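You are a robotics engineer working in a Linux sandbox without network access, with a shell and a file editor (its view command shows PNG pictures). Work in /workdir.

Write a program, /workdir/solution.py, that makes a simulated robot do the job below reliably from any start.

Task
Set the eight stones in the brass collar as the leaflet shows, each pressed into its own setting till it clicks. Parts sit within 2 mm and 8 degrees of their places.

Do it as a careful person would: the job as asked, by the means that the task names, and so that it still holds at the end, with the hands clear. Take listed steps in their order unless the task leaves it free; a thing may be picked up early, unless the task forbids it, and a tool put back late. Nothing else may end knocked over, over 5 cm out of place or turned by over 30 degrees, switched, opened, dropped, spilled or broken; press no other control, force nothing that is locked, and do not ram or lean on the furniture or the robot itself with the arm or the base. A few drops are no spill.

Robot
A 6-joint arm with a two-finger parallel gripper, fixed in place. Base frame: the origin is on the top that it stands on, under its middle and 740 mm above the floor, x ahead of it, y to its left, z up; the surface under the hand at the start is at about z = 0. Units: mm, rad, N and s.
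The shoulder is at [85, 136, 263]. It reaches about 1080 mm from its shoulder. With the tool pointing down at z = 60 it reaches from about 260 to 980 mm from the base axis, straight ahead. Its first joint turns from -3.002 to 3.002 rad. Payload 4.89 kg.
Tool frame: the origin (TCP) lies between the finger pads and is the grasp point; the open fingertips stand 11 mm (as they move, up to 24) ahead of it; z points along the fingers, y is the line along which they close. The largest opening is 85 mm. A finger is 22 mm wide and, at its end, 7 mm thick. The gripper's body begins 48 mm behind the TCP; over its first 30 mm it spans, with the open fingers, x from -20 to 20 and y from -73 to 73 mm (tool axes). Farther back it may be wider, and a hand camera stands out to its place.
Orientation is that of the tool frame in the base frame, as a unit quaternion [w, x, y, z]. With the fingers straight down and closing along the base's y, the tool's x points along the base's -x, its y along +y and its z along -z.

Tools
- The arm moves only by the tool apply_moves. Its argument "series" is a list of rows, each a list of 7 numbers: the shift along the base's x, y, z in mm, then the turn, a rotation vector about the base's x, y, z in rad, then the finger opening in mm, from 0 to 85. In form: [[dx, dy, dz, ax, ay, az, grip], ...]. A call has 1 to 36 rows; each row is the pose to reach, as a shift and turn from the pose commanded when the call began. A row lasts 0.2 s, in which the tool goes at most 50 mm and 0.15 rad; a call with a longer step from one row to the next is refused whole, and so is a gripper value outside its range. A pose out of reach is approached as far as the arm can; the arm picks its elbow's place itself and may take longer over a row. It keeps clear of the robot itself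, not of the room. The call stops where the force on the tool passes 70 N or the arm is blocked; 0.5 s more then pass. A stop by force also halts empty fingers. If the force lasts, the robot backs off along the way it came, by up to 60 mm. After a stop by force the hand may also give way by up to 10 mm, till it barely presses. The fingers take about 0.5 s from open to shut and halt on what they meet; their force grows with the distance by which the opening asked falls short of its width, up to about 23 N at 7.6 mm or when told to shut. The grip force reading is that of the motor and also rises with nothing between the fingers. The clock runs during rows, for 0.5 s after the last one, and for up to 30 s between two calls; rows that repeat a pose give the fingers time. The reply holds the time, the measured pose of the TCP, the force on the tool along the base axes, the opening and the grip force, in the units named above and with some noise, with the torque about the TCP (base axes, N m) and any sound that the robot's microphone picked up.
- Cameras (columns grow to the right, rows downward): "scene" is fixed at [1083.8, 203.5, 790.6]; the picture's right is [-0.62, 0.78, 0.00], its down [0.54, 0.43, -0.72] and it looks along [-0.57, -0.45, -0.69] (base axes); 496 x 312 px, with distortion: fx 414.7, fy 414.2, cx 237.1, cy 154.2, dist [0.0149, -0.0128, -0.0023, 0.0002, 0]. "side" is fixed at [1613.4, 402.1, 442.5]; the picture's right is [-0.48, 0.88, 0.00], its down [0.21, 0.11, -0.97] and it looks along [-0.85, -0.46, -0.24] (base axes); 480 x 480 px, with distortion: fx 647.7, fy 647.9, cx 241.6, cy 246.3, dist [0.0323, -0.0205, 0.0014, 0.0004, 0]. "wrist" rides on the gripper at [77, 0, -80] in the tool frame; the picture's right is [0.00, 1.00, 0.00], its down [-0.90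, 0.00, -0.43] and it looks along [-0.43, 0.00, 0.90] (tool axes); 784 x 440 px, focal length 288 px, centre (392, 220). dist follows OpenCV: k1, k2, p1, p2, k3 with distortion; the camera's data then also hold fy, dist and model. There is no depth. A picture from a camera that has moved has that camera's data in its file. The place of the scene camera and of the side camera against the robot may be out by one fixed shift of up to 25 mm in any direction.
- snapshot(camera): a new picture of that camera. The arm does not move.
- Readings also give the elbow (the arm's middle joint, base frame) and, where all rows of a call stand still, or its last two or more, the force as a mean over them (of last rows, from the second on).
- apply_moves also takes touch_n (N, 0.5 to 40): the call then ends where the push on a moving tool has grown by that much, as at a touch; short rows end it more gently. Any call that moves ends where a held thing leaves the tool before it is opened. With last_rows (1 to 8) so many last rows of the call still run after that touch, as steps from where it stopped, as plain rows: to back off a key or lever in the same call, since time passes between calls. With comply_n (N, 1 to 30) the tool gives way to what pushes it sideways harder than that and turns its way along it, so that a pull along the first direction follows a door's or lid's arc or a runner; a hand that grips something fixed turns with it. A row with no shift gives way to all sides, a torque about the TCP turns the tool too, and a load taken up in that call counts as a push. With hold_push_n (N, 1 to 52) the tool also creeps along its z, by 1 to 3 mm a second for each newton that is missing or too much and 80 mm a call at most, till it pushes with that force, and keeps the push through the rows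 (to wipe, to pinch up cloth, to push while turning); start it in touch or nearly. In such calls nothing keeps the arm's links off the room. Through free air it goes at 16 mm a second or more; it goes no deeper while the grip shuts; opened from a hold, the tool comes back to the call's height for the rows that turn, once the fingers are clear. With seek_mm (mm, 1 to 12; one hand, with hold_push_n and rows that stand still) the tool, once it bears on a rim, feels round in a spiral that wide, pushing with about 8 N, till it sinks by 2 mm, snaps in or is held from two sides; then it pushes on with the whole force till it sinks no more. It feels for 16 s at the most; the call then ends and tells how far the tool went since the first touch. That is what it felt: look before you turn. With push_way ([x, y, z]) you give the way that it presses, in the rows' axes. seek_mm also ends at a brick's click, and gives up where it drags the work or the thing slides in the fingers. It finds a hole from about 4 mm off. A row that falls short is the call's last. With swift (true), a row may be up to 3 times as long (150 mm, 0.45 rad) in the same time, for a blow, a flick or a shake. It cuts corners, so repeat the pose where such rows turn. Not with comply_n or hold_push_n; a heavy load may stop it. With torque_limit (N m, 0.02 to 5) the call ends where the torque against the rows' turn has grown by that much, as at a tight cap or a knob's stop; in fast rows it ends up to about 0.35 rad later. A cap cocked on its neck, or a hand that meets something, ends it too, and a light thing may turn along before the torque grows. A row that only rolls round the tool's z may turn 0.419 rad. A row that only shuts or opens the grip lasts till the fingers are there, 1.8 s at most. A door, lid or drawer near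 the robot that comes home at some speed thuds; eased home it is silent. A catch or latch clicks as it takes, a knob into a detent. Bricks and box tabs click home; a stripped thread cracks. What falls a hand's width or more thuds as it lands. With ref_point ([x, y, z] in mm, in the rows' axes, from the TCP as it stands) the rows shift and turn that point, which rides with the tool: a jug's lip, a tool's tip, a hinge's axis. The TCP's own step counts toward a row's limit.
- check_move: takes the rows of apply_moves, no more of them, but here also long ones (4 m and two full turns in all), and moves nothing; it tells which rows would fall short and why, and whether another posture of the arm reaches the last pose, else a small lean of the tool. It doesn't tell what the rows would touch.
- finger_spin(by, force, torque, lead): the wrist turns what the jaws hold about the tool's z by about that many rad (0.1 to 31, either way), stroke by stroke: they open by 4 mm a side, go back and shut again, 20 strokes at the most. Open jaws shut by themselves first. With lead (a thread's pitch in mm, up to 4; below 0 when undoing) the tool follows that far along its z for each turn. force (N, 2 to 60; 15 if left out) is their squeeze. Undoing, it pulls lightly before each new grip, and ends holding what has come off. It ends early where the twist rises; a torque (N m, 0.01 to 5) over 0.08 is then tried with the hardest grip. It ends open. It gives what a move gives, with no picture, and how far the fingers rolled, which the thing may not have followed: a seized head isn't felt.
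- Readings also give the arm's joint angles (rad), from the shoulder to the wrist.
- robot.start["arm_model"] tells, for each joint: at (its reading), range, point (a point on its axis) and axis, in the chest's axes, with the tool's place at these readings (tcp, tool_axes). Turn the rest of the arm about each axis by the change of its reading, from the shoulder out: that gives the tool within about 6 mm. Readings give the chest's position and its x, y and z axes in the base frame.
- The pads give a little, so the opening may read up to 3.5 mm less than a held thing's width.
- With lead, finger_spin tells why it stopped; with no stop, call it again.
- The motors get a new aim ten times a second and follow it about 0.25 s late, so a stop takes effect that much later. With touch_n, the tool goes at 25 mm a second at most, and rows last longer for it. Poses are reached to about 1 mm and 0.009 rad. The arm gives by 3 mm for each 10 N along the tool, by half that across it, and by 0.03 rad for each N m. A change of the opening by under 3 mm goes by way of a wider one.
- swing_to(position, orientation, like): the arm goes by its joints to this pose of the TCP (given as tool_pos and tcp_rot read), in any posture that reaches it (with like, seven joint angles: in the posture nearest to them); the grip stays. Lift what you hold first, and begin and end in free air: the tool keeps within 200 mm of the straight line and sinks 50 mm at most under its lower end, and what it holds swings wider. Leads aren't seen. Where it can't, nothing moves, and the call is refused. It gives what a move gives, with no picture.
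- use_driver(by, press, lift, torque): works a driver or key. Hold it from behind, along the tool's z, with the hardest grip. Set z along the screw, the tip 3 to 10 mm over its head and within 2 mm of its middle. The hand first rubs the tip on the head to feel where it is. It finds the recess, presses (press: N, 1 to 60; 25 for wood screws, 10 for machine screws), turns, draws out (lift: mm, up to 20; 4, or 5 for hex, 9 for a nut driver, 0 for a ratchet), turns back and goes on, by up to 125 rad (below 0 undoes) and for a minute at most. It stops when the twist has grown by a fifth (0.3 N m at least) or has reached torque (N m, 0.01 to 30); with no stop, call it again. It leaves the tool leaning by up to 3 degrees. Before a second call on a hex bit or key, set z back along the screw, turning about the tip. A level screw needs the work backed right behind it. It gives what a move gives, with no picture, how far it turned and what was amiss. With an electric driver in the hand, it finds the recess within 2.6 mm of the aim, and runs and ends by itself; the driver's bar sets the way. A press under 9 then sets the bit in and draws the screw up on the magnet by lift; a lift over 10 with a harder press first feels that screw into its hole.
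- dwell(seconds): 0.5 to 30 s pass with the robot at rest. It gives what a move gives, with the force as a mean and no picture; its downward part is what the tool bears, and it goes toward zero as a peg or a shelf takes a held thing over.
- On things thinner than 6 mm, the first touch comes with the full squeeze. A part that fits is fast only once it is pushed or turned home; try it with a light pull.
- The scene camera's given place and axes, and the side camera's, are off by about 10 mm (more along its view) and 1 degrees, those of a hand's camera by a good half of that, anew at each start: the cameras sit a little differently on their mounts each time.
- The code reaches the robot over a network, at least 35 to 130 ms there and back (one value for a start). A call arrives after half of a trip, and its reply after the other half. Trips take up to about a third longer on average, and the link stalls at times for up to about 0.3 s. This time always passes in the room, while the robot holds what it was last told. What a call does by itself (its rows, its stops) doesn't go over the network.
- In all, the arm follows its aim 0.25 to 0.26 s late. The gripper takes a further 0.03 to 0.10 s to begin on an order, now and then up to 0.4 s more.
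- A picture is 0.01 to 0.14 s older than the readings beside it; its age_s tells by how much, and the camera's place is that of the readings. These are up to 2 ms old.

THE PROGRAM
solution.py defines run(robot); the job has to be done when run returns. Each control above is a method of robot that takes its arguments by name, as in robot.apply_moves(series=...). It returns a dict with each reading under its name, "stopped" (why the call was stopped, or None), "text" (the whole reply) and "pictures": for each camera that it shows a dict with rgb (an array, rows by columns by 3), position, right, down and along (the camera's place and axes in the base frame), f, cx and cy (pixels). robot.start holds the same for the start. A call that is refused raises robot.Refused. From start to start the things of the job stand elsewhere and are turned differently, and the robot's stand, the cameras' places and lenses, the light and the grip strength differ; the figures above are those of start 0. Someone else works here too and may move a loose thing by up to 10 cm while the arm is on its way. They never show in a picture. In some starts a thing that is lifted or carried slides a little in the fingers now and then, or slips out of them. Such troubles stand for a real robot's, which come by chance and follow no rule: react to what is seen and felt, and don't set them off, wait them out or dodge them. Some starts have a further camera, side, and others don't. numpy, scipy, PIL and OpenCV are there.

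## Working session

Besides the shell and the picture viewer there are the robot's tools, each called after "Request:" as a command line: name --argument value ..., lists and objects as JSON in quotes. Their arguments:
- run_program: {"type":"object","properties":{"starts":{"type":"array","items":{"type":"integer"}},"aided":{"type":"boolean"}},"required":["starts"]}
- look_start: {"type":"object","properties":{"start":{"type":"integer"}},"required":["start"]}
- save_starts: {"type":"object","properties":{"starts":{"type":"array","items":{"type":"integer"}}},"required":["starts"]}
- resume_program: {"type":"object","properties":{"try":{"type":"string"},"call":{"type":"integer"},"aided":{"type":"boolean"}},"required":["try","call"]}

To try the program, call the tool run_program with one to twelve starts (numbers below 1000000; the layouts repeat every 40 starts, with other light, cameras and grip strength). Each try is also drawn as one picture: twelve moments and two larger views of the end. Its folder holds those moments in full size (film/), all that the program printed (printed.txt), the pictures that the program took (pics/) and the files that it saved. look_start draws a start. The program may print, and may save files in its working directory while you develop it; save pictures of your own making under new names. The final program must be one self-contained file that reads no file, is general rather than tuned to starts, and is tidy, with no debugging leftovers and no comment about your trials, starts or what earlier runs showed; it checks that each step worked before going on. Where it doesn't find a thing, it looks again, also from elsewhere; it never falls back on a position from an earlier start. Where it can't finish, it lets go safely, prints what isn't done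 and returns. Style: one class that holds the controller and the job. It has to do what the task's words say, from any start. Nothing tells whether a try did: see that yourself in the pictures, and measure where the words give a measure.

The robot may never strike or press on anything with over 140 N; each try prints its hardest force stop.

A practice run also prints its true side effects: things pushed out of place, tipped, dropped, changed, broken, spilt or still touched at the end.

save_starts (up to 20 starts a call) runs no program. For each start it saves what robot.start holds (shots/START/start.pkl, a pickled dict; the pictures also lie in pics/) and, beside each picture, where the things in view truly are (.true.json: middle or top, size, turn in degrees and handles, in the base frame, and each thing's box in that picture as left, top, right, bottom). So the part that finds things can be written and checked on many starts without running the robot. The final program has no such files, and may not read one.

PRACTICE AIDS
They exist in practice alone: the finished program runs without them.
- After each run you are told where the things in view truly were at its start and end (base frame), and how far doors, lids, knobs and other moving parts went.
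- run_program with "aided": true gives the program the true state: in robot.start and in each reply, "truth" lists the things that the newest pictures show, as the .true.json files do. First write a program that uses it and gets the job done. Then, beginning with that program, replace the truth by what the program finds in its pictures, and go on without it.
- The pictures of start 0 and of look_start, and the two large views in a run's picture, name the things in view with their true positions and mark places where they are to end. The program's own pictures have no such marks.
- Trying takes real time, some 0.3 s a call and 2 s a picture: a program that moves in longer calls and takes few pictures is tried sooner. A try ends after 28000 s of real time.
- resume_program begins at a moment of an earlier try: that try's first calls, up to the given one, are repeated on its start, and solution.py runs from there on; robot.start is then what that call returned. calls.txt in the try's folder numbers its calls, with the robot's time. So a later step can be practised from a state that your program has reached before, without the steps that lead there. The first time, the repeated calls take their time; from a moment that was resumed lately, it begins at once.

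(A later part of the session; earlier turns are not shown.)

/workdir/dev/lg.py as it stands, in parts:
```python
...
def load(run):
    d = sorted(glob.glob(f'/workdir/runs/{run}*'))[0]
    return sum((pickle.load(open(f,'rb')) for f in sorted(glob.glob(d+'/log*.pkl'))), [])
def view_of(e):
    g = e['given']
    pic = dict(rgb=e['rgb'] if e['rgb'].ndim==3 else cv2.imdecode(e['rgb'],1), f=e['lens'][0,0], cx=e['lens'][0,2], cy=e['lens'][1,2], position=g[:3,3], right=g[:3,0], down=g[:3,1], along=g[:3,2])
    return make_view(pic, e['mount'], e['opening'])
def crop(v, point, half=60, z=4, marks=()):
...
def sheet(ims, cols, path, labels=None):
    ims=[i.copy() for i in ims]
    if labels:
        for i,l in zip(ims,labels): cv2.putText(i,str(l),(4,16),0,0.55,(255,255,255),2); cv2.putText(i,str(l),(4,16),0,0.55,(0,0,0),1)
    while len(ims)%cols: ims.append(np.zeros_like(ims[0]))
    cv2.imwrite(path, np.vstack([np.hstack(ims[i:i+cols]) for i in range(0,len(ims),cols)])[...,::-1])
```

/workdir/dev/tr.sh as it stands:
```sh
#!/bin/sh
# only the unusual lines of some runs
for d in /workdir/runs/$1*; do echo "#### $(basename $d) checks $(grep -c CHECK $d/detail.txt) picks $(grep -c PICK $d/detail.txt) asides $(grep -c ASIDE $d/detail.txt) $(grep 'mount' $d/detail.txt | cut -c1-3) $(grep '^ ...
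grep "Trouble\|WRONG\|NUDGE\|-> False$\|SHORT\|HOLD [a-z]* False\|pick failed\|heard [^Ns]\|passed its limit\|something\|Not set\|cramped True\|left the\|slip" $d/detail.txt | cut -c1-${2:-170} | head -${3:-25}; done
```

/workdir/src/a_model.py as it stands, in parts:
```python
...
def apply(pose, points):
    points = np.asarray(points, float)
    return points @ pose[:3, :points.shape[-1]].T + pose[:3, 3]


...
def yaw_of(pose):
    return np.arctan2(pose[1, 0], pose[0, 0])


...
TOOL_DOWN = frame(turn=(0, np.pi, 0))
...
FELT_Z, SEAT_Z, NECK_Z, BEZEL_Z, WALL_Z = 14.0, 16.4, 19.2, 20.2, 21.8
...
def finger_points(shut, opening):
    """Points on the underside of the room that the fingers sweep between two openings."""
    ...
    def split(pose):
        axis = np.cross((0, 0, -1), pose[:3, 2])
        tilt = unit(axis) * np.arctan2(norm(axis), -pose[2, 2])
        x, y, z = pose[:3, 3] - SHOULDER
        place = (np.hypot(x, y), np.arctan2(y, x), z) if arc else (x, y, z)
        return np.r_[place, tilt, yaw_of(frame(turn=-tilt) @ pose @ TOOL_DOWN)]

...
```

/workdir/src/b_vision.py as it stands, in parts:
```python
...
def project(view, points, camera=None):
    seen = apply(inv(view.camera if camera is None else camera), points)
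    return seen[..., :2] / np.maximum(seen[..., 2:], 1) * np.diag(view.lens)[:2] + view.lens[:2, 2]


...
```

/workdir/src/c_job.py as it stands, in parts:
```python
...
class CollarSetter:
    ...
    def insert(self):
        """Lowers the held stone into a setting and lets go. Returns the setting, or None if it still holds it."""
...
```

```bash
cd /workdir; sh dev/tr.sh 033; cat > dev/mv.py <<'E'
"""which non-stone things moved during aided runs"""
import pickle, sys, glob, numpy as np
for pre in sys.argv[1:]:
  for d in sorted(glob.glob(f'/workdir/runs/{pre}*')):
    L=sum((pickle.load(open(f,'rb')) for f in sorted(glob.glob(d+'/log*.pkl'))), [])
    known=[]
    for i,e in enumerate(L):
        for t in e['truth'] or []:
            if t['name'].endswith('stone') or 'centre' not in t: continue
            c=np.array(t['centre']); y=t.get('yaw',0)
            k=[k for k in known if k[0]==t['name'] and np.linalg.norm(k[1]-c)<(130 if 'tray' in t['name'] else 60)]
            if not k: known.append([t['name'],c,y]); continue
            k=min(k,key=lambda k:np.linalg.norm(k[1]-c))
            if np.linalg.norm(k[1]-c)>(2.5 if 'collar' in t['name'] else 1.5) or abs((k[2]-y+180)%360-180)>1.5:
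                print(d.split('/')[-1],i,e['t'],e['caller'],t['name'],k[1],k[2],'->',c,y); k[1]=c;k[2]=y
E
python dev/mv.py 029 030 031 032 033
```

```text
#### 033_start24 checks 0 picks 8 asides 0 10  ] 215.0 [
#### 033_start327 checks 0 picks 10 asides 2 10  ] 215.0 [
   t=220.9 heard pop stop  z 44.6 F [-0.5, 0.4, -0.4] op 29.9
#### 033_start401 checks 3 picks 11 asides 2 10  ] 215.0 [
   t=352.1 heard None stop stopped in row 17: the held thing left the tool; the command z 67.2 F [0.3, 0.6, 0.3] op 6.7
Trouble: stopped in row 17: the held thing left the tool
#### 033_start403 checks 0 picks 10 asides 2 10  ] 215.0 [
#### 033_start406 checks 0 picks 9 asides 1 10  ] 215.0 [
Trouble: the coral stone is no longer where it was
#### 033_start408 checks 0 picks 9 asides 1 10  ] 215.0 [
#### 033_start409 checks 0 picks 10 asides 2 10  ] 215.0 [
#### 033_start411 checks 0 picks 9 asides 1 10  ] 215.0 [
#### 033_start415 checks 0 picks 9 asides 1 10  ] 215.0 [
   t=321.5 heard None stop stopped in row 1: the force on the tool passed its limit at  z 45.6 F [-0.4, -1.1, 2.3] op 17.6
Trouble: stopped in row 1: the force on the tool passed its limit at 70 N (the readings are from after the stop)
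#### 033_start416 checks 0 picks 9 asides 1 10  ] 215.0 [
#### 033_start420 checks 0 picks 9 asides 1 10  ] 215.0 [
#### 033_start422 checks 0 picks 9 asides 1 10  ] 215.0 [
   t=62.4 heard pop stop  z 44.3 F [-0.2, -0.3, -0.4] op 39.9
029_start24 11 44.4 look_at/look_aslant leaflet [720. -94. 133.] -135.0 -> [723. -96. 133.] -136.0
032_start327 49 363.1 look_at/inspect stone tray [263. -73.   5.] 137.0 -> [271. -57.   5.] 143.0
```

```bash
cd /workdir && grep -n -B22 -A12 "passed its limit\|70 N\|limit" runs/033_start415/detail.txt | cut -c1-200 | head -80
```

```text
229-      MEASURE jade tilt 0 q 0.93 0.1s
230-      WAY [4.] [tilt 0 z 4.9 q [0.93 0.93]] [tilt 179 z 1.9 q []]
231-      refit jade n=2 [661.8 -497.3 4.0 yaw -0.7 tilt 0.0] q 0.88 (free z 5.0 tilt 0 q 0.94) | err [-0.2  0.7 -0.5] tilt 0
232-      grasps 251 best cost 0.3 ready True open 8.0 lean 0 1.9s
233-    look #40 t=297.3 approach/set_stone tool [ 660.91 -497.9    55.25]
234-      refit jade n=3 [661.8 -497.3 4.0 yaw 2.2 tilt 0.0] q 0.88 (free z 5.1 tilt 0 q 0.92) | err [-0.2  0.7 -0.5] tilt 0
235-      grasps 240 best cost 0.1 ready True open 8.0 lean 0 2.1s
236-   t=297.3 PICK cost 0.1 ready True cramped False lean 0 tilt 0
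237-        settle [0.99 0.47 0.75] -> [-0.01 -0.33 -0.05] aim [-0.96  0.11 -0.91] in 2 bias [0.11 0.4  0.05]
238-        settle [ 0.19  0.67 -0.25] -> [ 0.19  0.67 -0.25] aim [-0.96  0.11 -0.35] in 0 bias [0.11 0.4  0.05]
239-        grip 14.1 -> 17.6 z 32.3 F [-0.24  0.1   0.05]
240-        grip 5.6 -> 17.6 z 32.2 F [-0.26 -0.13 -0.21]
241-   t=307.4 held [-0.51  0.   28.15] op 17.6 width 17.6
242-    look #41 t=314.4 insert/set_stone tool [ 358.1  -244.48   54.97]
243-      HOLD jade True moved [-0.31  0.13 -0.  ] turn 0.2 q 0.70
244-      collar [423.4 -283.9 16.5 yaw -44.9 tilt 0.0] moved [[-0.0, -0.1], [0.1, -0.1], [-0.0, -0.2]]
245-        settle [-0.58  0.31 -0.  ] -> [0.52 0.31 0.1 ] aim [ 0.82 -0.44  0.01] in 2 bias [-0.2   0.32  0.17]
246-        steer off [0.42 0.41 5.4 ] aim [ 0.56 -0.6   5.51] F [ 0.2 -0.5  0.7]
247-        steer off [-0.08 -0.49  4.4 ] aim [ 0.35 -0.8   4.51] F [0.4 0.8 0.1]
248-        steer off [-0.18 -0.39  3.2 ] aim [ 0.39 -0.56  3.51] F [ 0.2  0.3 -0.2]
249-        steer off [0.32 0.31 2.4 ] aim [ 0.48 -0.36  2.51] F [-1.5 -0.6  0.5]
250-        steer off [0.32 0.31 1.3 ] aim [ 0.32 -0.52  1.51] F [-0.2  0.5 -0.3]
251:   t=321.5 heard None stop stopped in row 1: the force on the tool passed its limit at  z 45.6 F [-0.4, -1.1, 2.3] op 17.6
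252:Trouble: stopped in row 1: the force on the tool passed its limit at 70 N (the readings are from after the stop)
253-   t=322.7 ASIDE
254-   t=327.1 heard None stop stopped in row 6: the force on the tool changed by as much a z 47.1 F [0.7, 0.8, -0.3] op 17.6
255-        grip 29.6 -> 29.8 z 47.2 F [ 0.29 -0.14 -0.09]
256-      aside lean 0
257-== t=329.6 jade clicks 7
258-    look #42 t=331.3 look_at/inspect tool [ 344.44 -319.26  111.66]
259-    look #43 t=333.4 look_at/look_aslant tool [ 439.85 -294.48   87.45]
260-      MEASURE jade tilt 2 q 0.87 0.1s
261-      WAY [19.2] [tilt 2 z 20.2 q [0.96 0.83]] [tilt 179 z 17.4 q []]
262-      refit jade n=2 [396.4 -308.8 19.2 yaw 5.7 tilt 0.0] q 0.87 (free z 20.1 tilt 2 q 0.86) | err [-0.6  0.2 -0.3] tilt 0
263-      grasps 289 best cost 0.1 ready True open 8.0 lean 0 0.7s
264-    look #44 t=336.2 approach/set_stone tool [ 396.18 -308.24   71.87]
```

```bash
cd /workdir && python - <<'E'
import sys; sys.path.insert(0,'dev')
from lg import *
np.set_printoptions(suppress=True, precision=1, linewidth=200)
L=load('033_start415')
ims=[]
for i in (41,45):
    e=L[i]; v=view_of(e)
    print(i,e['caller'],'tool in collar',apply(inv(e['collar']),v.tool[:3,3]),np.degrees(yaw_of(inv(e['collar'])@v.tool@TOOL_DOWN)), 'collar vs board', (inv(e['board'])@e['collar'])[:3,3])
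    p=apply(inv(e['collar'])@v.tool, finger_points(17.6,17.6)); print(p[:,0].min(),p[:,0].max())
    wall=apply(e['collar'],[(s*x,y,WALL_Z-SEAT_Z) for s in (1,-1) for x in (95.1,104.8) for y in range(-60,40,3)])
    ims.append(crop(v,v.tool[:3,3]-(0,0,32),110,4,[(project(v,wall),(255,0,0))]))
sheet(ims,2,'dev/o.png')
E
sed -n 264,290p runs/033_start415/detail.txt | cut -c1-160
```

```text
41 insert/set_stone tool in collar [-74.  -18.3  38.4] -149.6240253532817 collar vs board [ 0.6  1.1 16.4]
-92.13177960225306 -55.819660659559354
45 insert/set_stone tool in collar [-74.7 -19.2  36.6] -134.93967657956173 collar vs board [ 0.7  1.  16.4]
-95.59084270630511 -53.783672247405505
    look #44 t=336.2 approach/set_stone tool [ 396.18 -308.24   71.87]
      refit jade n=3 [396.2 -308.8 19.2 yaw 12.1 tilt 0.0] q 0.87 (free z 20.4 tilt 1 q 0.84) | err [-0.8  0.2 -0.3] tilt 0
      grasps 290 best cost 0.1 ready True open 8.0 lean 0 0.9s
   t=336.2 PICK cost 0.1 ready True cramped False lean 0 tilt 0
        settle [ 0.03  0.02 -0.14] -> [ 0.03  0.02 -0.14] aim [ 0.  0. -0.] in 0 bias [-0.32  0.46  0.27]
        settle [ 0.23 -0.08 -0.54] -> [ 0.23 -0.18 -0.24] aim [-0.16  0.06  1.01] in 1 bias [-0.32  0.46  0.27]
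        grip 14.1 -> 18.2 z 47.9 F [0.   0.1  0.26]
        grip 6.2 -> 18.2 z 47.9 F [0.04 0.   0.15]
   t=344.5 held [ 0.14 -0.   28.67] op 18.2 width 17.6
    look #45 t=348.2 insert/set_stone tool [ 356.94 -244.8    53.16]
      HOLD jade True moved [-0.36 -0.   -0.  ] turn 0.1 q 0.76
      collar [423.0 -284.1 16.5 yaw -45.1 tilt 0.0] moved [[-0.2, -0.4], [-0.6, -0.3], [-0.3, 0.0]]
        settle [ 0.53  0.94 -0.14] -> [-0.17  0.14 -0.14] aim [-0.37 -0.66  0.1 ] in 1 bias [-0.26  0.5   0.26]
        steer off [-0.17 -0.06  5.46] aim [-0.37 -0.66  5.6 ] F [-0.2 -0.3 -0.1]
        steer off [-0.07 -0.06  4.46] aim [-0.37 -0.66  4.6 ] F [0.7 0.4 0. ]
        steer off [-0.17  0.34  3.36] aim [-0.37 -0.66  3.6 ] F [ 0.2  0.8 -0.1]
        steer off [-0.17  0.14  2.36] aim [-0.29 -0.83  2.6 ] F [ 1.   0.9 -0.1]
        steer off [-0.07  0.14  1.46] aim [-0.29 -0.83  1.6 ] F [-0.2 -0.1  0.3]
   t=354.3 heard snap stop  z 45.2 F [-1.2, 0.7, -0.6] op 18.2
        steer off [-0.17  0.04  0.26] aim [-0.29 -0.83  0.6 ] F [-1.2  0.7 -0.6]
        grip 27.6 -> 27.0 z 45.7 F [-0.1  -0.15  0.24]
    look #46 t=359.8 look_at/check_collar tool [ 430.01 -259.48  191.1 ]
All eight stones are set.
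END t 360.8 clicks 8 looks 47
```

View /workdir/dev/o.png

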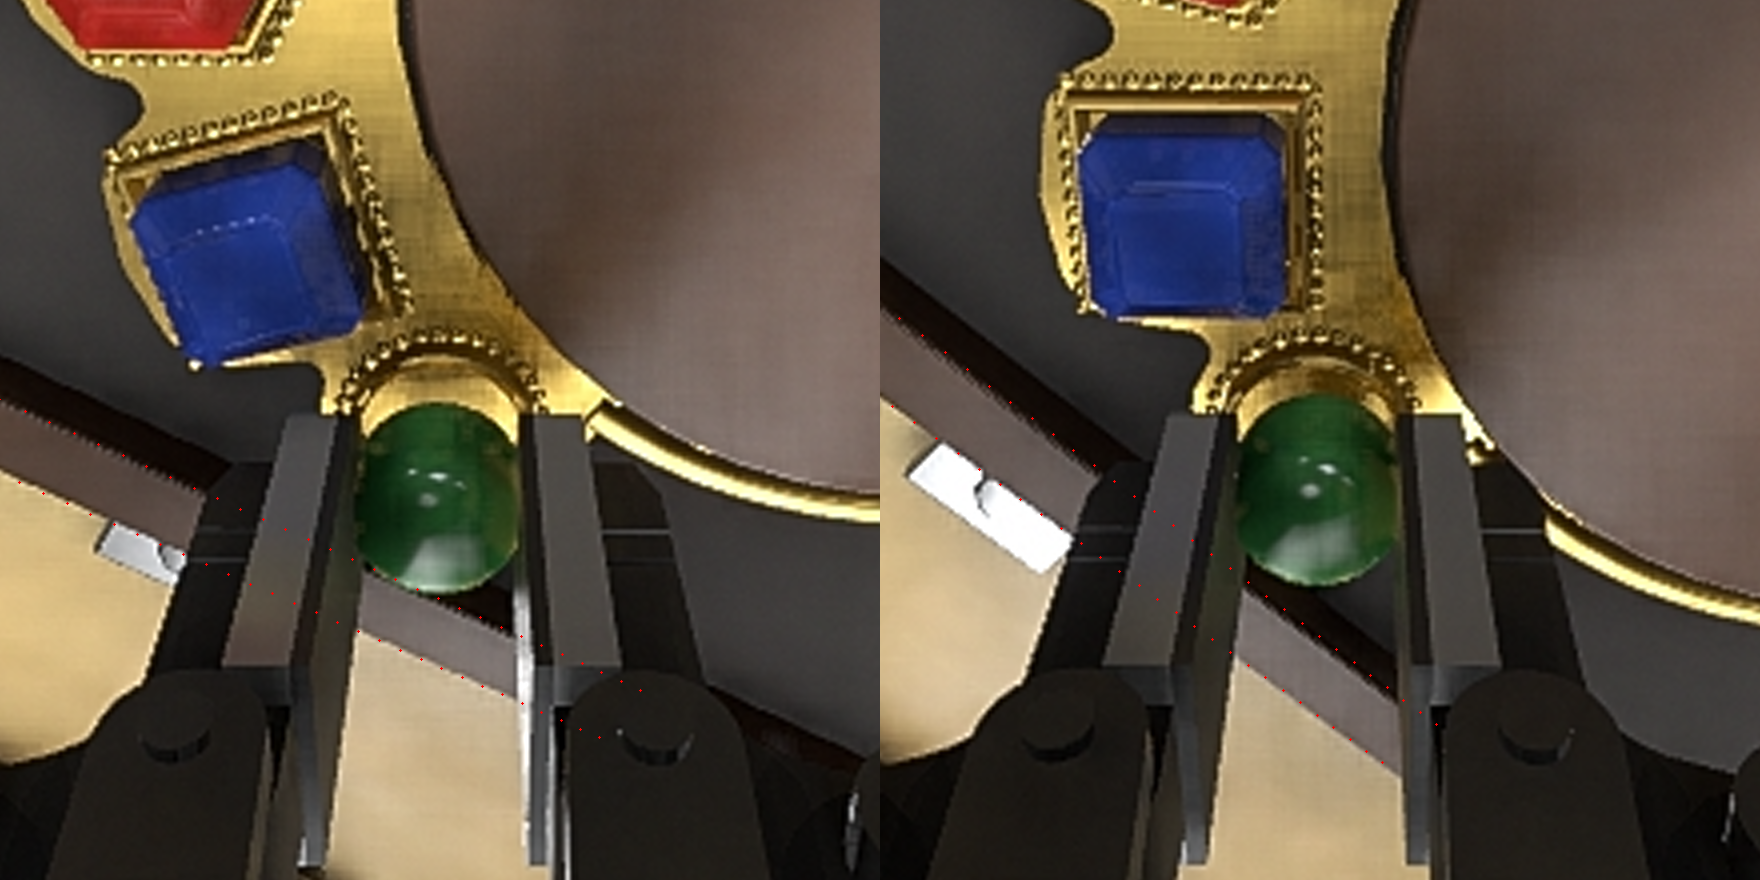

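```bash
cd /workdir && grep -B2 "stop stopped.*passed its limit" runs/*/detail.txt | cut -c1-190 | tail -40; python dev/w8.py 029 030 031 032 033 | tail -30
```

```text
runs/017_start7/detail.txt-      grasps 137 best cost 26.1 ready False open 8.0 lean 9 1.5s
runs/017_start7/detail.txt-   t=611.5 PICK cost 26.1 ready False cramped False lean 9 tilt 0
runs/017_start7/detail.txt:   t=618.1 heard None stop stopped in row 3: the force on the tool passed its limit at  z 40.9 F [-0.4, 0.1, 5.4] op 0.0
--
runs/033_start415/detail.txt-        steer off [0.32 0.31 2.4 ] aim [ 0.48 -0.36  2.51] F [-1.5 -0.6  0.5]
runs/033_start415/detail.txt-        steer off [0.32 0.31 1.3 ] aim [ 0.32 -0.52  1.51] F [-0.2  0.5 -0.3]
runs/033_start415/detail.txt:   t=321.5 heard None stop stopped in row 1: the force on the tool passed its limit at  z 45.6 F [-0.4, -1.1, 2.3] op 17.6
{'030_start252': (8, 16), '031_start252': (7, 15), '032_start252': (1, 10), '032_start318': (1, 10), '032_start357': (1, 10)} 432
-1.2 Counter({'press': 7, 'hand': 4})
-0.9 Counter({'press': 14, 'hand': 2})
-0.6 Counter({'press': 62, 'hand': 24, 'other': 1})
-0.3 Counter({'hand': 76, 'press': 46, 'other': 2})
0.0 Counter({'hand': 95, 'press': 8})
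0.3 Counter({'hand': 28, 'press': 2})
0.6 Counter({'hand': 7})
0.9 Counter()
1.2 Counter({'hand': 4})
turquoise Counter({'hand': 34, 'press': 15, 'other': 1}) end z hand [-0.6 -0.   0.6] press [-0.8 -0.1  0.1  0.2 -0.6 -0.3  0.6 -0.5  0.1  0.2 -0.7 -0.4 -0.1 -0.
  0.6]
amber Counter({'hand': 30, 'press': 19, 'other': 1}) end z hand [-0.6  0.   0.7] press [-0.1 -0.2 -0.6 -0.1 -0.  -0.3 -0.3 -0.   0.4  0.1 -0.2 -0.2  0.1 -0.3
 -0.1 -1.1  0.1 -0.2  0.6]
coral Counter({'hand': 62, 'press': 36}) end z hand [-0.8  0.   1.4] press [-0.3 -0.3  0.4  0.6 -0.8 -0.   0.   0.   0.1  0.2 -0.3 -0.2  0.1 -0.5
  0.4 -0.3 -0.  -0.1  0.1 -0.6  0.2 -0.2  0.3  0.1  0.3  0.6 -0.3 -0.2
 -0.9  0.2 -0.3 -0.7 -1.5 -0.2 -0.2  0.8]
lapis Counter({'hand': 68, 'press': 30}) end z hand [-0.7 -0.1  1. ] press [-0.   0.2  0.1  0.5 -0.5 -0.4 -0.  -0.3  0.1 -0.4  1.  -0.3 -0.3  0.4
  0.3  0.6  0.5  0.5 -0.7  0.1  0.   0.3 -0.6 -0.6  0.1 -0.6 -0.4  0.3
 -0.8  0.4]
jade Counter({'hand': 58, 'press': 40, 'other': 1}) end z hand [-0.6 -0.1  0.8] press [-0.1 -0.6  0.   0.4 -0.2  0.1  0.5 -0.8 -0.2  0.2 -0.5  0.1 -0.3 -0.2
 -0.  -0.3  0.   0.3  0.  -0.4  0.4  0.6  0.1 -0.1  0.3  0.4  0.3  0.
  0.5 -0.1  1.2  0.2  0.2 -0.1 -0.  -0.5 -0.3  0.4 -0.4  0. ]
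[('turquoise', np.float64(-0.42292907490764975), 'other', -0.61, 6.2, 'runs/032_start318'), ('amber', np.float64(-0.1305676827749913), 'other', 2.82, 6.6, 'runs/032_start319'), ('jade', np.float64(-0.2552262429127623), 'other', 1.3, -0.3, 'runs/033_start415')]
```

```bash
cd /workdir && for d in runs/029_* runs/03[0-3]_*; do s=$(grep -o "heard [a-z, ]* stop" $d/detail.txt | grep -o snap | wc -l); p=$(grep -o "heard [a-z, ]* stop" $d/detail.txt | grep -o pop | wc -l); echo -n "$(basename $d):$((s-p)) "; done; echo; grep -ho "heard [^N].* stop" runs/03*/detail.txt | sed 's/ stop.*//' | sort | uniq -c; head -5 runs/033_start415/calls.txt; grep -c . runs/033_start415/calls.txt; grep -i "snap\b\|click" runs/033_start415/calls.txt | head -3
```

```text
029_start14:8 029_start21:8 029_start22:8 029_start23:8 029_start24:8 029_start25:8 029_start26:8 029_start27:8 029_start32:8 029_start33:8 029_start34:8 029_start35:8 030_start236:8 030_start238:8 030_start241:8 030_start242:8 030_start245:8 030_start250:8 030_start252:8 030_start253:8 030_start268:8 030_start269:8 030_start270:8 030_start271:8 031_start252:8 032_start252:8 032_start269:8 032_start300:8 032_start304:8 032_start307:8 032_start317:8 032_start318:8 032_start319:8 032_start324:8 032_start327:8 032_start338:8 032_start357:8 033_start24:8 033_start327:8 033_start401:8 033_start403:8 033_start406:8 033_start408:8 033_start409:8 033_start411:8 033_start415:8 033_start416:8 033_start420:8 033_start422:8 
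      9 heard pop
    305 heard snap
1 3.3 s check_move
2 4.3 s apply_moves
3 8.8 s apply_moves
4 9.8 s apply_moves
5 10.5 s apply_moves
403
```

Request:
run_program --starts '[442,444,445,450,452,453,454,457,458,459,461,463]'

```text
start 442: the program ran to its end; ended at 428 s after 438 calls; force stops 0; side effects: none; picture: runs/034_start442/film.png
truly, at the start (base frame, mm): oval turquoise stone middle [806.0, 448.0, 7.0], turned 19.0 degrees; teardrop amber stone middle [479.0, -22.0, 7.0], turned 70.0 degrees; six-sided coral stone middle [384.0, -53.0, 11.0], turned -68.0 degrees; six-sided coral stone middle [674.0, 218.0, 11.0], turned -161.0 degrees; square lapis stone middle [766.0, 154.0, 7.0], turned -49.0 degrees; square lapis stone middle [529.0, -79.0, 7.0], turned 111.0 degrees; round jade stone middle [881.0, 259.0, 7.0], turned 121.0 degrees; round jade stone middle [281.0, 121.0, 7.0], turned -65.0 degrees; brass collar middle [532.0, 104.0, 17.0], turned -135.0 degrees
truly, at the end (base frame, mm): oval turquoise stone middle [498.0, 138.0, 23.0], turned 45.0 degrees; teardrop amber stone middle [468.0, 168.0, 23.0], turned -135.0 degrees; six-sided coral stone middle [481.0, 103.0, 23.0], turned -75.0 degrees; six-sided coral stone middle [533.0, 155.0, 23.0], turned 165.0 degrees; square lapis stone middle [479.0, 67.0, 23.0], turned -135.0 degrees; square lapis stone middle [569.0, 158.0, 23.0], turned 45.0 degrees; round jade stone middle [597.0, 145.0, 23.0], turned -131.0 degrees; round jade stone middle [491.0, 39.0, 23.0], turned -5.0 degrees; brass collar middle [531.0, 105.0, 17.0], turned -135.0 degrees; stone tray middle [727.0, 256.0, 5.0], turned -125.0 degrees; leaflet middle [804.0, -19.0, 133.0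], turned -138.0 degrees; stone tray middle [341.0, -90.0, 5.0], turned -131.0 degrees
All eight stones are set.
END t 428.4 clicks 8 looks 49

start 444: the program ran to its end; ended at 44 s after 7 calls; force stops 0; side effects: none; picture: runs/034_start444/film.png
truly, at the start (base frame, mm): oval turquoise stone middle [-3.0, -647.0, 7.0], turned -159.0 degrees; teardrop amber stone middle [132.0, -354.0, 7.0], turned -23.0 degrees; six-sided coral stone middle [295.0, -473.0, 7.0], turned -178.0 degrees; six-sided coral stone middle [149.0, -641.0, 7.0], turned 156.0 degrees; square lapis stone middle [107.0, -840.0, 11.0], turned 94.0 degrees; square lapis stone middle [238.0, -358.0, 7.0], turned 2.0 degrees; round jade stone middle [-9.0, -774.0, 7.0], turned 168.0 degrees; round jade stone middle [-19.0, -349.0, 7.0], turned 158.0 degrees
truly, at the end (base frame, mm): oval turquoise stone middle [-3.0, -647.0, 7.0], turned -159.0 degrees; teardrop amber stone middle [132.0, -354.0, 7.0], turned -23.0 degrees; six-sided coral stone middle [295.0, -473.0, 7.0], turned -178.0 degrees; six-sided coral stone middle [149.0, -641.0, 7.0], turned 156.0 degrees; square lapis stone middle [107.0, -840.0, 11.0], turned 94.0 degrees; square lapis stone middle [238.0, -358.0, 7.0], turned 2.0 degrees; round jade stone middle [-9.0, -774.0, 7.0], turned 168.0 degrees; round jade stone middle [-19.0, -349.0, 7.0], turned 158.0 degrees
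Not set: turquoise, amber, coral, coral, lapis, lapis, jade, jade
END t 43.5 clicks 0 looks 0

start 445: the program ran to its end; ended at 706 s after 3280 calls; force stops 0; side effects: none; picture: runs/034_start445/film.png
truly, at the start (base frame, mm): oval turquoise stone middle [197.0, -719.0, 7.0], turned 127.0 degrees; teardrop amber stone middle [10.0, -363.0, 11.0], turned -93.0 degrees; six-sided coral stone middle [277.0, -313.0, 7.0], turned 23.0 degrees; six-sided coral stone middle [409.0, -598.0, 11.0], turned 135.0 degrees; square lapis stone middle [451.0, -844.0, 7.0], turned 126.0 degrees; square lapis stone middle [33.0, -480.0, 7.0], turned 11.0 degrees; round jade stone middle [259.0, -802.0, 7.0], turned -62.0 degrees; round jade stone middle [-60.0, -518.0, 7.0], turned -175.0 degrees
truly, at the end (base frame, mm): oval turquoise stone middle [209.0, -498.0, 23.0], turned 135.0 degrees; teardrop amber stone middle [239.0, -468.0, 23.0], turned 134.0 degrees; six-sided coral stone middle [174.0, -481.0, 23.0], turned 75.0 degrees; six-sided coral stone middle [226.0, -534.0, 23.0], turned 14.0 degrees; square lapis stone middle [229.0, -569.0, 23.0], turned 135.0 degrees; square lapis stone middle [138.0, -479.0, 23.0], turned -134.0 degrees; round jade stone middle [110.0, -491.0, 23.0], turned -95.0 degrees; round jade stone middle [216.0, -598.0, 23.0], turned -89.0 degrees; brass collar middle [176.0, -531.0, 17.0], turned 135.0 degrees; stone tray middle [395.0, -612.0, 5.0], turned 155.0 degrees; leaflet middle [32.0, -806.0, 133.0], turned 136.0 degrees; stone tray middle [-9.0, -316.0, 5.0], turned 151.0 degrees
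All eight stones are set.
END t 706.4 clicks 8 looks 68

start 450: the program ran to its end; ended at 402 s after 432 calls; force stops 0; side effects: none; picture: runs/034_start450/film.png
truly, at the start (base frame, mm): oval turquoise stone middle [761.0, -551.0, 7.0], turned 123.0 degrees; teardrop amber stone middle [432.0, -21.0, 7.0], turned 2.0 degrees; six-sided coral stone middle [508.0, -66.0, 7.0], turned -41.0 degrees; six-sided coral stone middle [478.0, -423.0, 7.0], turned 62.0 degrees; square lapis stone middle [619.0, -99.0, 7.0], turned 97.0 degrees; square lapis stone middle [222.0, -185.0, 7.0], turned 87.0 degrees; round jade stone middle [652.0, -186.0, 7.0], turned -3.0 degrees; round jade stone middle [391.0, 45.0, 7.0], turned 5.0 degrees; brass collar middle [458.0, -249.0, 17.0], turned 135.0 degrees; stone tray middle [283.0, -56.0, 5.0], turned 135.0 degrees; leaflet middle [218.0, -438.0, 133.0], turned 129.0 degrees; stone tray middle [651.0, -424.0, 5.0], turned 135.0 degrees
truly, at the end (base frame, mm): oval turquoise stone middle [492.0, -216.0, 23.0], turned 136.0 degrees; teardrop amber stone middle [522.0, -186.0, 23.0], turned 135.0 degrees; six-sided coral stone middle [509.0, -251.0, 23.0], turned 134.0 degrees; six-sided coral stone middle [456.0, -199.0, 23.0], turned 134.0 degrees; square lapis stone middle [421.0, -197.0, 23.0], turned 46.0 degrees; square lapis stone middle [512.0, -287.0, 23.0], turned -135.0 degrees; round jade stone middle [499.0, -316.0, 23.0], turned -2.0 degrees; round jade stone middle [392.0, -210.0, 23.0], turned -78.0 degrees; brass collar middle [459.0, -249.0, 17.0], turned 135.0 degrees; stone tray middle [283.0, -56.0, 5.0], turned 135.0 degrees; stone tray middle [651.0, -424.0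, 5.0], turned 135.0 degrees; leaflet middle [218.0, -438.0, 133.0], turned 129.0 degrees
All eight stones are set.
END t 401.8 clicks 8 looks 47

start 452: the program ran to its end; ended at 401 s after 435 calls; force stops 0; side effects: none; picture: runs/034_start452/film.png
truly, at the start (base frame, mm): oval turquoise stone middle [85.0, -779.0, 11.0], turned 110.0 degrees; teardrop amber stone middle [255.0, -405.0, 7.0], turned 127.0 degrees; six-sided coral stone middle [261.0, -504.0, 7.0], turned 87.0 degrees; six-sided coral stone middle [-10.0, -868.0, 7.0], turned 156.0 degrees; square lapis stone middle [156.0, -634.0, 7.0], turned -63.0 degrees; square lapis stone middle [26.0, -358.0, 7.0], turned 16.0 degrees; round jade stone middle [231.0, -658.0, 7.0], turned -121.0 degrees; round jade stone middle [246.0, -249.0, 7.0], turned -50.0 degrees; leaflet middle [-150.0, -461.0, 133.0], turned 83.0 degrees; brass collar middle [97.0, -500.0, 17.0], turned 90.0 degrees; stone tray middle [104.0, -761.0, 5.0], turned 88.0 degrees
truly, at the end (base frame, mm): oval turquoise stone middle [145.0, -499.0, 23.0], turned 90.0 degrees; teardrop amber stone middle [188.0, -499.0, 23.0], turned 91.0 degrees; six-sided coral stone middle [132.0, -537.0, 23.0], turned 89.0 degrees; six-sided coral stone middle [132.0, -462.0, 23.0], turned -150.0 degrees; square lapis stone middle [108.0, -563.0, 23.0], turned 90.0 degrees; square lapis stone middle [109.0, -435.0, 23.0], turned 90.0 degrees; round jade stone middle [80.0, -424.0, 23.0], turned 148.0 degrees; round jade stone middle [79.0, -575.0, 23.0], turned -19.0 degrees; brass collar middle [98.0, -499.0, 17.0], turned 90.0 degrees; leaflet middle [-150.0, -461.0, 133.0], turned 83.0 degrees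; stone tray middle [104.0, -761.0, 5.0], turned 88.0 degrees; stone tray middle [110.0, -240.0, 5.0], turned 90.0 degrees
All eight stones are set.
END t 401.1 clicks 8 looks 46

start 453: the program ran to its end; ended at 437 s after 443 calls; force stops 0; side effects: none; picture: runs/034_start453/film.png
truly, at the start (base frame, mm): oval turquoise stone middle [691.0, -39.0, 7.0], turned 68.0 degrees; teardrop amber stone middle [274.0, -254.0, 11.0], turned -3.0 degrees; six-sided coral stone middle [336.0, -362.0, 7.0], turned 57.0 degrees; six-sided coral stone middle [632.0, -301.0, 7.0], turned -171.0 degrees; square lapis stone middle [500.0, -59.0, 7.0], turned 66.0 degrees; square lapis stone middle [176.0, -92.0, 7.0], turned 155.0 degrees; round jade stone middle [691.0, -349.0, 7.0], turned 18.0 degrees; round jade stone middle [130.0, -310.0, 7.0], turned 9.0 degrees
truly, at the end (base frame, mm): oval turquoise stone middle [501.0, -206.0, 23.0], turned 180.0 degrees; teardrop amber stone middle [501.0, -163.0, 23.0], turned -179.0 degrees; six-sided coral stone middle [463.0, -219.0, 23.0], turned -119.0 degrees; six-sided coral stone middle [538.0, -219.0, 23.0], turned 179.0 degrees; square lapis stone middle [437.0, -243.0, 23.0], turned -90.0 degrees; square lapis stone middle [565.0, -243.0, 23.0], turned 89.0 degrees; round jade stone middle [425.0, -272.0, 23.0], turned -66.0 degrees; round jade stone middle [576.0, -272.0, 23.0], turned 101.0 degrees; brass collar middle [501.0, -253.0, 17.0], turned -180.0 degrees; leaflet middle [464.0, -525.0, 133.0], turned 178.0 degrees; stone tray middle [760.0, -240.0, 5.0], turned -180.0 degrees; stone tray middle [249.0, -219.0, 5.0], turned 180.0 degrees
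All eight stones are set.
END t 437.1 clicks 8 looks 50

start 454: the program ran to its end; ended at 611 s after 650 calls; force stops 0; side effects: none; picture: runs/034_start454/film.png
truly, at the start (base frame, mm): oval turquoise stone middle [55.0, -709.0, 7.0], turned 18.0 degrees; teardrop amber stone middle [309.0, -358.0, 7.0], turned 45.0 degrees; six-sided coral stone middle [281.0, -261.0, 7.0], turned -97.0 degrees; six-sided coral stone middle [-19.0, -879.0, 7.0], turned -37.0 degrees; square lapis stone middle [61.0, -645.0, 7.0], turned -138.0 degrees; square lapis stone middle [147.0, -281.0, 11.0], turned 68.0 degrees; round jade stone middle [230.0, -657.0, 7.0], turned -46.0 degrees; round jade stone middle [57.0, -360.0, 7.0], turned 12.0 degrees; brass collar middle [147.0, -500.0, 17.0], turned 90.0 degrees; stone tray middle [152.0, -215.0, 5.0], turned 71.0 degrees
truly, at the end (base frame, mm): oval turquoise stone middle [195.0, -501.0, 23.0], turned 90.0 degrees; teardrop amber stone middle [238.0, -501.0, 23.0], turned 91.0 degrees; six-sided coral stone middle [182.0, -538.0, 23.0], turned -151.0 degrees; six-sided coral stone middle [183.0, -463.0, 23.0], turned 30.0 degrees; square lapis stone middle [159.0, -565.0, 23.0], turned 180.0 degrees; square lapis stone middle [159.0, -437.0, 23.0], turned 90.0 degrees; round jade stone middle [130.0, -425.0, 23.0], turned -153.0 degrees; stone tray middle [152.0, -215.0, 5.0], turned 71.0 degrees; brass collar middle [149.0, -501.0, 17.0], turned 90.0 degrees
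Not set: jade
END t 610.7 clicks 7 looks 85

start 457: the program ran to its end; ended at 425 s after 475 calls; force stops 0; side effects: none; picture: runs/034_start457/film.png
truly, at the start (base frame, mm): oval turquoise stone middle [576.0, -81.0, 7.0], turned -69.0 degrees; teardrop amber stone middle [385.0, -92.0, 7.0], turned 111.0 degrees; six-sided coral stone middle [290.0, -425.0, 7.0], turned -163.0 degrees; six-sided coral stone middle [581.0, -426.0, 7.0], turned -147.0 degrees; square lapis stone middle [875.0, -336.0, 7.0], turned 92.0 degrees; square lapis stone middle [193.0, -278.0, 11.0], turned -103.0 degrees; round jade stone middle [750.0, -396.0, 7.0], turned 31.0 degrees; round jade stone middle [294.0, -242.0, 7.0], turned 46.0 degrees; brass collar middle [450.0, -302.0, 17.0], turned 180.0 degrees
truly, at the end (base frame, mm): oval turquoise stone middle [449.0, -255.0, 23.0], turned 0.0 degrees; teardrop amber stone middle [449.0, -212.0, 23.0], turned -178.0 degrees; six-sided coral stone middle [487.0, -268.0, 23.0], turned -61.0 degrees; six-sided coral stone middle [412.0, -268.0, 23.0], turned 1.0 degrees; square lapis stone middle [514.0, -291.0, 23.0], turned 90.0 degrees; square lapis stone middle [386.0, -291.0, 23.0], turned 0.0 degrees; round jade stone middle [525.0, -320.0, 23.0], turned 126.0 degrees; round jade stone middle [374.0, -321.0, 23.0], turned -45.0 degrees; brass collar middle [450.0, -302.0, 17.0], turned -180.0 degrees; leaflet middle [416.0, -585.0, 133.0], turned -172.0 degrees; stone tray middle [710.0, -290.0, 5.0], turned -180.0 degrees; stone tray middle [141.0, -301.0, 5.0], turned 174.0 degrees
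All eight stones are set.
END t 424.9 clicks 8 looks 59

start 458: the program ran to its end; ended at 734 s after 2354 calls; force stops 0; side effects: none; picture: runs/034_start458/film.png
truly, at the start (base frame, mm): oval turquoise stone middle [-20.0, -824.0, 11.0], turned 8.0 degrees; teardrop amber stone middle [-12.0, -277.0, 7.0], turned 88.0 degrees; six-sided coral stone middle [281.0, -387.0, 7.0], turned -123.0 degrees; six-sided coral stone middle [188.0, -825.0, 7.0], turned 172.0 degrees; square lapis stone middle [164.0, -669.0, 7.0], turned 126.0 degrees; square lapis stone middle [112.0, -343.0, 7.0], turned -123.0 degrees; round jade stone middle [302.0, -541.0, 7.0], turned -58.0 degrees; round jade stone middle [162.0, -358.0, 7.0], turned 168.0 degrees; brass collar middle [97.0, -500.0, 17.0], turned 90.0 degrees; leaflet middle [-218.0, -515.0, 133.0], turned 87.0 degrees; stone tray middle [36.0, -792.0, 5.0], turned 90.0 degrees; stone tray middle [110.0, -240.0, 5.0], turned 90.0 degrees
truly, at the end (base frame, mm): oval turquoise stone middle [145.0, -500.0, 23.0], turned 90.0 degrees; teardrop amber stone middle [188.0, -500.0, 23.0], turned 89.0 degrees; six-sided coral stone middle [132.0, -537.0, 23.0], turned -90.0 degrees; six-sided coral stone middle [132.0, -463.0, 23.0], turned -149.0 degrees; square lapis stone middle [109.0, -564.0, 23.0], turned -180.0 degrees; square lapis stone middle [109.0, -436.0, 23.0], turned -90.0 degrees; round jade stone middle [80.0, -575.0, 23.0], turned -41.0 degrees; round jade stone middle [80.0, -425.0, 23.0], turned 44.0 degrees; brass collar middle [98.0, -500.0, 17.0], turned 90.0 degrees; stone tray middle [110.0, -240.0, 5.0], turned 90.0 degrees; leaflet middle [-218.0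, -515.0, 133.0], turned 87.0 degrees; stone tray middle [36.0, -792.0, 5.0], turned 90.0 degrees
All eight stones are set.
END t 734.4 clicks 8 looks 53

start 459: the program ran to its end; ended at 565 s after 535 calls; force stops 0; side effects: none; picture: runs/034_start459/film.png
truly, at the start (base frame, mm): oval turquoise stone middle [742.0, -256.0, 7.0], turned -124.0 degrees; teardrop amber stone middle [284.0, -191.0, 7.0], turned 88.0 degrees; six-sided coral stone middle [303.0, -441.0, 7.0], turned 37.0 degrees; six-sided coral stone middle [757.0, -456.0, 11.0], turned -4.0 degrees; square lapis stone middle [529.0, -165.0, 7.0], turned 165.0 degrees; square lapis stone middle [43.0, -273.0, 7.0], turned -155.0 degrees; round jade stone middle [377.0, -125.0, 7.0], turned -50.0 degrees; round jade stone middle [241.0, -413.0, 7.0], turned -59.0 degrees; pack of brass sheet middle [20.0, -660.0, 25.0], turned -177.0 degrees; stone tray middle [190.0, -290.0, 5.0], turned 180.0 degrees; leaflet middle [484.0, -601.0, 133.0], turned -179.0 degrees
truly, at the end (base frame, mm): oval turquoise stone middle [450.0, -255.0, 23.0], turned -2.0 degrees; teardrop amber stone middle [451.0, -212.0, 23.0], turned -180.0 degrees; six-sided coral stone middle [413.0, -268.0, 23.0], turned -120.0 degrees; six-sided coral stone middle [488.0, -268.0, 23.0], turned -120.0 degrees; square lapis stone middle [514.0, -292.0, 23.0], turned -180.0 degrees; square lapis stone middle [386.0, -292.0, 23.0], turned 1.0 degrees; round jade stone middle [526.0, -321.0, 23.0], turned -34.0 degrees; round jade stone middle [375.0, -321.0, 23.0], turned -172.0 degrees; brass collar middle [450.0, -302.0, 17.0], turned 180.0 degrees; stone tray middle [190.0, -290.0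, 5.0], turned 180.0 degrees; stone tray middle [690.0, -402.0, 5.0], turned -178.0 degrees; leaflet middle [484.0, -601.0, 133.0], turned -179.0 degrees
All eight stones are set.
END t 564.6 clicks 8 looks 67

start 461: the program ran to its end; ended at 446 s after 467 calls; force stops 0; side effects: none; picture: runs/034_start461/film.png
truly, at the start (base frame, mm): oval turquoise stone middle [510.0, -405.0, 7.0], turned 32.0 degrees; teardrop amber stone middle [392.0, -30.0, 7.0], turned -155.0 degrees; six-sided coral stone middle [176.0, -268.0, 7.0], turned 157.0 degrees; six-sided coral stone middle [610.0, -137.0, 7.0], turned -121.0 degrees; square lapis stone middle [484.0, -522.0, 7.0], turned -140.0 degrees; square lapis stone middle [288.0, -151.0, 11.0], turned -5.0 degrees; round jade stone middle [724.0, -542.0, 7.0], turned -175.0 degrees; round jade stone middle [433.0, -83.0, 7.0], turned -90.0 degrees; brass collar middle [423.0, -284.0, 17.0], turned 135.0 degrees; stone tray middle [615.0, -459.0, 5.0], turned 135.0 degrees; stone tray middle [248.0, -92.0, 5.0], turned 135.0 degrees
truly, at the end (base frame, mm): oval turquoise stone middle [456.0, -251.0, 23.0], turned 135.0 degrees; teardrop amber stone middle [487.0, -221.0, 23.0], turned 134.0 degrees; six-sided coral stone middle [421.0, -233.0, 23.0], turned -106.0 degrees; six-sided coral stone middle [473.0, -286.0, 23.0], turned 134.0 degrees; square lapis stone middle [475.0, -322.0, 23.0], turned 44.0 degrees; square lapis stone middle [385.0, -231.0, 23.0], turned -135.0 degrees; round jade stone middle [462.0, -350.0, 23.0], turned -81.0 degrees; round jade stone middle [357.0, -243.0, 23.0], turned -176.0 degrees; brass collar middle [423.0, -284.0, 17.0], turned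 135.0 degrees; stone tray middle [615.0, -459.0, 5.0], turned 135.0 degrees; stone tray middle [248.0, -92.0, 5.0], turned 135.0 degrees; leaflet middle [290.0, -584.0, 133.0], turned 136.0 degrees
All eight stones are set.
END t 445.7 clicks 8 looks 54

start 463: the program ran to its end; ended at 460 s after 488 calls; force stops 0; side effects: none; picture: runs/034_start463/film.png
truly, at the start (base frame, mm): oval turquoise stone middle [662.0, -303.0, 7.0], turned -105.0 degrees; teardrop amber stone middle [406.0, -24.0, 7.0], turned -4.0 degrees; six-sided coral stone middle [289.0, -359.0, 7.0], turned 143.0 degrees; six-sided coral stone middle [741.0, -194.0, 11.0], turned 160.0 degrees; square lapis stone middle [758.0, -311.0, 7.0], turned 93.0 degrees; square lapis stone middle [305.0, -303.0, 11.0], turned 127.0 degrees; round jade stone middle [852.0, -123.0, 11.0], turned -38.0 degrees; round jade stone middle [436.0, -404.0, 7.0], turned 104.0 degrees; leaflet middle [617.0, -555.0, 133.0], turned 173.0 degrees; brass collar middle [500.0, -252.0, 17.0], turned 180.0 degrees; stone tray middle [258.0, -241.0, 5.0], turned 178.0 degrees
truly, at the end (base frame, mm): oval turquoise stone middle [501.0, -206.0, 23.0], turned -178.0 degrees; teardrop amber stone middle [501.0, -163.0, 23.0], turned -179.0 degrees; six-sided coral stone middle [538.0, -219.0, 23.0], turned -60.0 degrees; six-sided coral stone middle [463.0, -219.0, 23.0], turned 1.0 degrees; square lapis stone middle [437.0, -243.0, 23.0], turned 90.0 degrees; square lapis stone middle [565.0, -243.0, 23.0], turned -180.0 degrees; round jade stone middle [576.0, -272.0, 23.0], turned -146.0 degrees; round jade stone middle [425.0, -272.0, 23.0], turned 17.0 degrees; brass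 collar middle [501.0, -253.0, 17.0], turned -180.0 degrees; stone tray middle [258.0, -241.0, 5.0], turned 178.0 degrees; stone tray middle [795.0, -164.0, 5.0], turned 171.0 degrees; leaflet middle [617.0, -555.0, 133.0], turned 173.0 degrees
All eight stones are set.
END t 460.4 clicks 8 looks 59
```

```bash
cd /workdir; cat runs/034_start444/detail.txt | cut -c1-250; cat runs/034_start444/calls.txt; ls runs/034_start444/pics; sh dev/tr.sh 034 170 12
```

```text
   SHORT t: 13.0 tool_pos: [-444.2, -634.6, 445.3] tcp_rot: [-0.002, 0.0, 1.0, -0.002] force: [-0.9, -0.3, -0.8] torque: [0.0, -0.02, -0.01] opening: 85.4 grip_force: 0.0 joint angles: [-2.409, 1.014, 0.0, 0.021, 1.042, 1.571, -2.407] elbow: [-202.2,
Trouble: the arm fell short of its aim
   SHORT t: 27.4 tool_pos: [-443.1, -633.8, 448.6] tcp_rot: [-0.002, 0.0, 1.0, -0.003] force: [0.1, -0.1, 0.2] torque: [-0.06, 0.0, -0.02] opening: 85.4 grip_force: 0.0 joint angles: [-2.409, 1.011, 0.0, 0.019, 1.038, 1.571, -2.407] elbow: [-202.9, -
Trouble: the arm fell short of its aim
   SHORT t: 41.9 tool_pos: [-442.3, -633.3, 452.1] tcp_rot: [-0.003, 0.0, 1.0, -0.003] force: [-0.1, -0.2, 0.0] torque: [0.01, 0.0, -0.01] opening: 85.4 grip_force: 0.0 joint angles: [-2.409, 1.007, 0.0, 0.019, 1.037, 1.571, -2.407] elbow: [-202.2, -
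Trouble: the arm fell short of its aim
Not set: turquoise, amber, coral, coral, lapis, lapis, jade, jade
END t 43.5 clicks 0 looks 0
1 13.0 s apply_moves
2 13.8 s apply_moves
3 27.4 s apply_moves
4 28.3 s apply_moves
5 41.9 s apply_moves
6 42.7 s apply_moves
7 43.5 s apply_moves
000_scene.json
000_scene.png
000_side.json
000_side.png
000_wrist.json
000_wrist.png
#### 034_start442 checks 0 picks 10 asides 1 10  ] 215.0 [
   t=194.4 heard pop stop  z 45.2 F [-0.9, 0.1, 0.7] op 33.8
      pick failed: op 27.7 width 19.5 off [ 1.54 -0.36  9.45]
Trouble: the fingers met something beside the lapis stone
#### 034_start444 checks 0 picks 0 asides 0  
   SHORT t: 13.0 tool_pos: [-444.2, -634.6, 445.3] tcp_rot: [-0.002, 0.0, 1.0, -0.002] force: [-0.9, -0.3, -0.8] torque: [0.0, -0.02, -0.01] opening: 85.4 grip_force: 0.0
Trouble: the arm fell short of its aim
   SHORT t: 27.4 tool_pos: [-443.1, -633.8, 448.6] tcp_rot: [-0.002, 0.0, 1.0, -0.003] force: [0.1, -0.1, 0.2] torque: [-0.06, 0.0, -0.02] opening: 85.4 grip_force: 0.0 j
Trouble: the arm fell short of its aim
   SHORT t: 41.9 tool_pos: [-442.3, -633.3, 452.1] tcp_rot: [-0.003, 0.0, 1.0, -0.003] force: [-0.1, -0.2, 0.0] torque: [0.01, 0.0, -0.01] opening: 85.4 grip_force: 0.0 j
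Trouble: the arm fell short of its aim
Not set: turquoise, amber, coral, coral, lapis, lapis, jade, jade
#### 034_start445 checks 2666 picks 14 asides 5 10  ] 215.0 [
   SHORT t: 251.8 tool_pos: [19.0, -363.1, 53.9] tcp_rot: [-0.15, 0.014, 0.989, 0.003] force: [0.6, 0.0, -0.2] torque: [0.02, 0.0, 0.04] opening: 21.7 grip_force: 25.6 jo
Trouble: the arm fell short of its aim
   SHORT t: 252.6 tool_pos: [19.0, -363.1, 53.8] tcp_rot: [-0.15, 0.015, 0.989, 0.003] force: [0.6, 0.3, 0.9] torque: [-0.02, -0.01, -0.01] opening: 21.7 grip_force: 26.2
Trouble while getting the hand free: the arm fell short of its aim
   SHORT t: 253.3 tool_pos: [19.0, -363.1, 53.8] tcp_rot: [-0.15, 0.015, 0.989, 0.003] force: [0.0, 0.6, -0.7] torque: [-0.02, -0.02, 0.0] opening: 21.7 grip_force: 25.3 
Trouble while getting the hand free: the arm fell short of its aim
   SHORT t: 254.0 tool_pos: [19.0, -363.1, 53.8] tcp_rot: [-0.15, 0.015, 0.989, 0.003] force: [-0.3, -0.1, -1.1] torque: [0.02, 0.02, -0.02] opening: 21.7 grip_force: 26.
Trouble while getting the hand free: the arm fell short of its aim
   t=263.5 heard thud stop  z 257.7 F [0.9, -0.6, -0.1] op 85.3
Trouble: the jade stone is no longer where it was
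   t=605.2 heard pop stop  z 45.3 F [-0.5, 0.4, 0.1] op 27.4
   t=660.2 heard None stop stopped in row 7: the held thing left the tool; the commande z 65.7 F [0.2, -0.9, 0.4] op 5.9
#### 034_start450 checks 0 picks 9 asides 1 10  ] 215.0 [
   t=315.9 heard pop stop  z 45.5 F [0.0, -0.1, -0.5] op 29.8
#### 034_start452 checks 11 picks 9 asides 1 10  ] 215.0 [
#### 034_start453 checks 0 picks 10 asides 1 10  ] 215.0 [
   t=251.9 heard None stop stopped in row 8: the held thing left the tool; the commande z 66.8 F [1.0, -0.2, 0.8] op 8.4
Trouble: stopped in row 8: the held thing left the tool
#### 034_start454 checks 60 picks 10 asides 2 10  ] 215.0 [
   t=284.1 heard None stop stopped in row 7: the held thing left the tool; the commande z 66.6 F [0.6, 1.0, 0.5] op 8.3
Trouble: stopped in row 7: the held thing left the tool
   SHORT t: 413.3 tool_pos: [57.2, -363.8, 62.5] tcp_rot: [-0.049, 0.78, -0.621, -0.058] force: [-0.5, -0.1, -0.2] torque: [0.01, 0.03, -0.02] opening: 17.9 grip_force: 3
Trouble: the arm fell short of its aim
   SHORT t: 414.1 tool_pos: [57.2, -363.8, 62.5] tcp_rot: [-0.049, 0.78, -0.621, -0.058] force: [-0.2, 0.6, 0.3] torque: [-0.01, 0.01, -0.03] opening: 17.9 grip_force: 30
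Trouble while getting the hand free: the arm fell short of its aim
   SHORT t: 414.9 tool_pos: [57.2, -363.9, 62.5] tcp_rot: [-0.049, 0.78, -0.621, -0.058] force: [0.2, 0.5, 0.2] torque: [-0.01, 0.0, -0.05] opening: 17.9 grip_force: 31.0
Trouble while getting the hand free: the arm fell short of its aim
   SHORT t: 415.8 tool_pos: [57.2, -363.9, 62.5] tcp_rot: [-0.049, 0.78, -0.621, -0.058] force: [0.2, -0.3, 0.4] torque: [0.02, 0.02, -0.01] opening: 17.9 grip_force: 31.
Trouble while getting the hand free: the arm fell short of its aim
   t=420.9 heard thud stop  z 348.5 F [-0.5, 0.6, 0.3] op 84.5
Trouble: no loose jade stone is in sight
#### 034_start457 checks 0 picks 11 asides 2 10  ] 215.0 [
Trouble: the coral stone is no longer where it was
   t=166.6 heard None stop stopped in row 6: the held thing left the tool; the commande z 66.7 F [-0.2, -0.6, -0.4] op 16.2
Trouble: stopped in row 6: the held thing left the tool
#### 034_start458 checks 1922 picks 10 asides 2 10  ] 215.0 [
#### 034_start459 checks 0 picks 13 asides 4 10  ] 215.0 [
   t=245.6 heard None stop stopped in row 5: the held thing left the tool; the commande z 67.1 F [-0.8, 0.4, 0.1] op 13.1
Trouble: stopped in row 5: the held thing left the tool
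#### 034_start461 checks 0 picks 10 asides 2 10  ] 215.0 [
#### 034_start463 checks 0 picks 11 asides 0 10  ] 215.0 [
   t=71.3 heard None stop stopped in row 7: the held thing left the tool; the commande z 66.0 F [-0.7, -0.1, 0.5] op 19.0
Trouble: stopped in row 7: the held thing left the tool
Trouble: the lapis stone is no longer where it was
   t=401.0 heard None stop stopped in row 20: the held thing left the tool; the command z 67.0 F [0.4, 0.3, 0.0] op 5.1
Trouble: stopped in row 20: the held thing left the tool
   t=425.3 heard None stop stopped in row 3: the held thing left the tool; the commande z 66.5 F [-0.7, -0.4, -0.3] op 6.0
Trouble: stopped in row 3: the held thing left the tool
```

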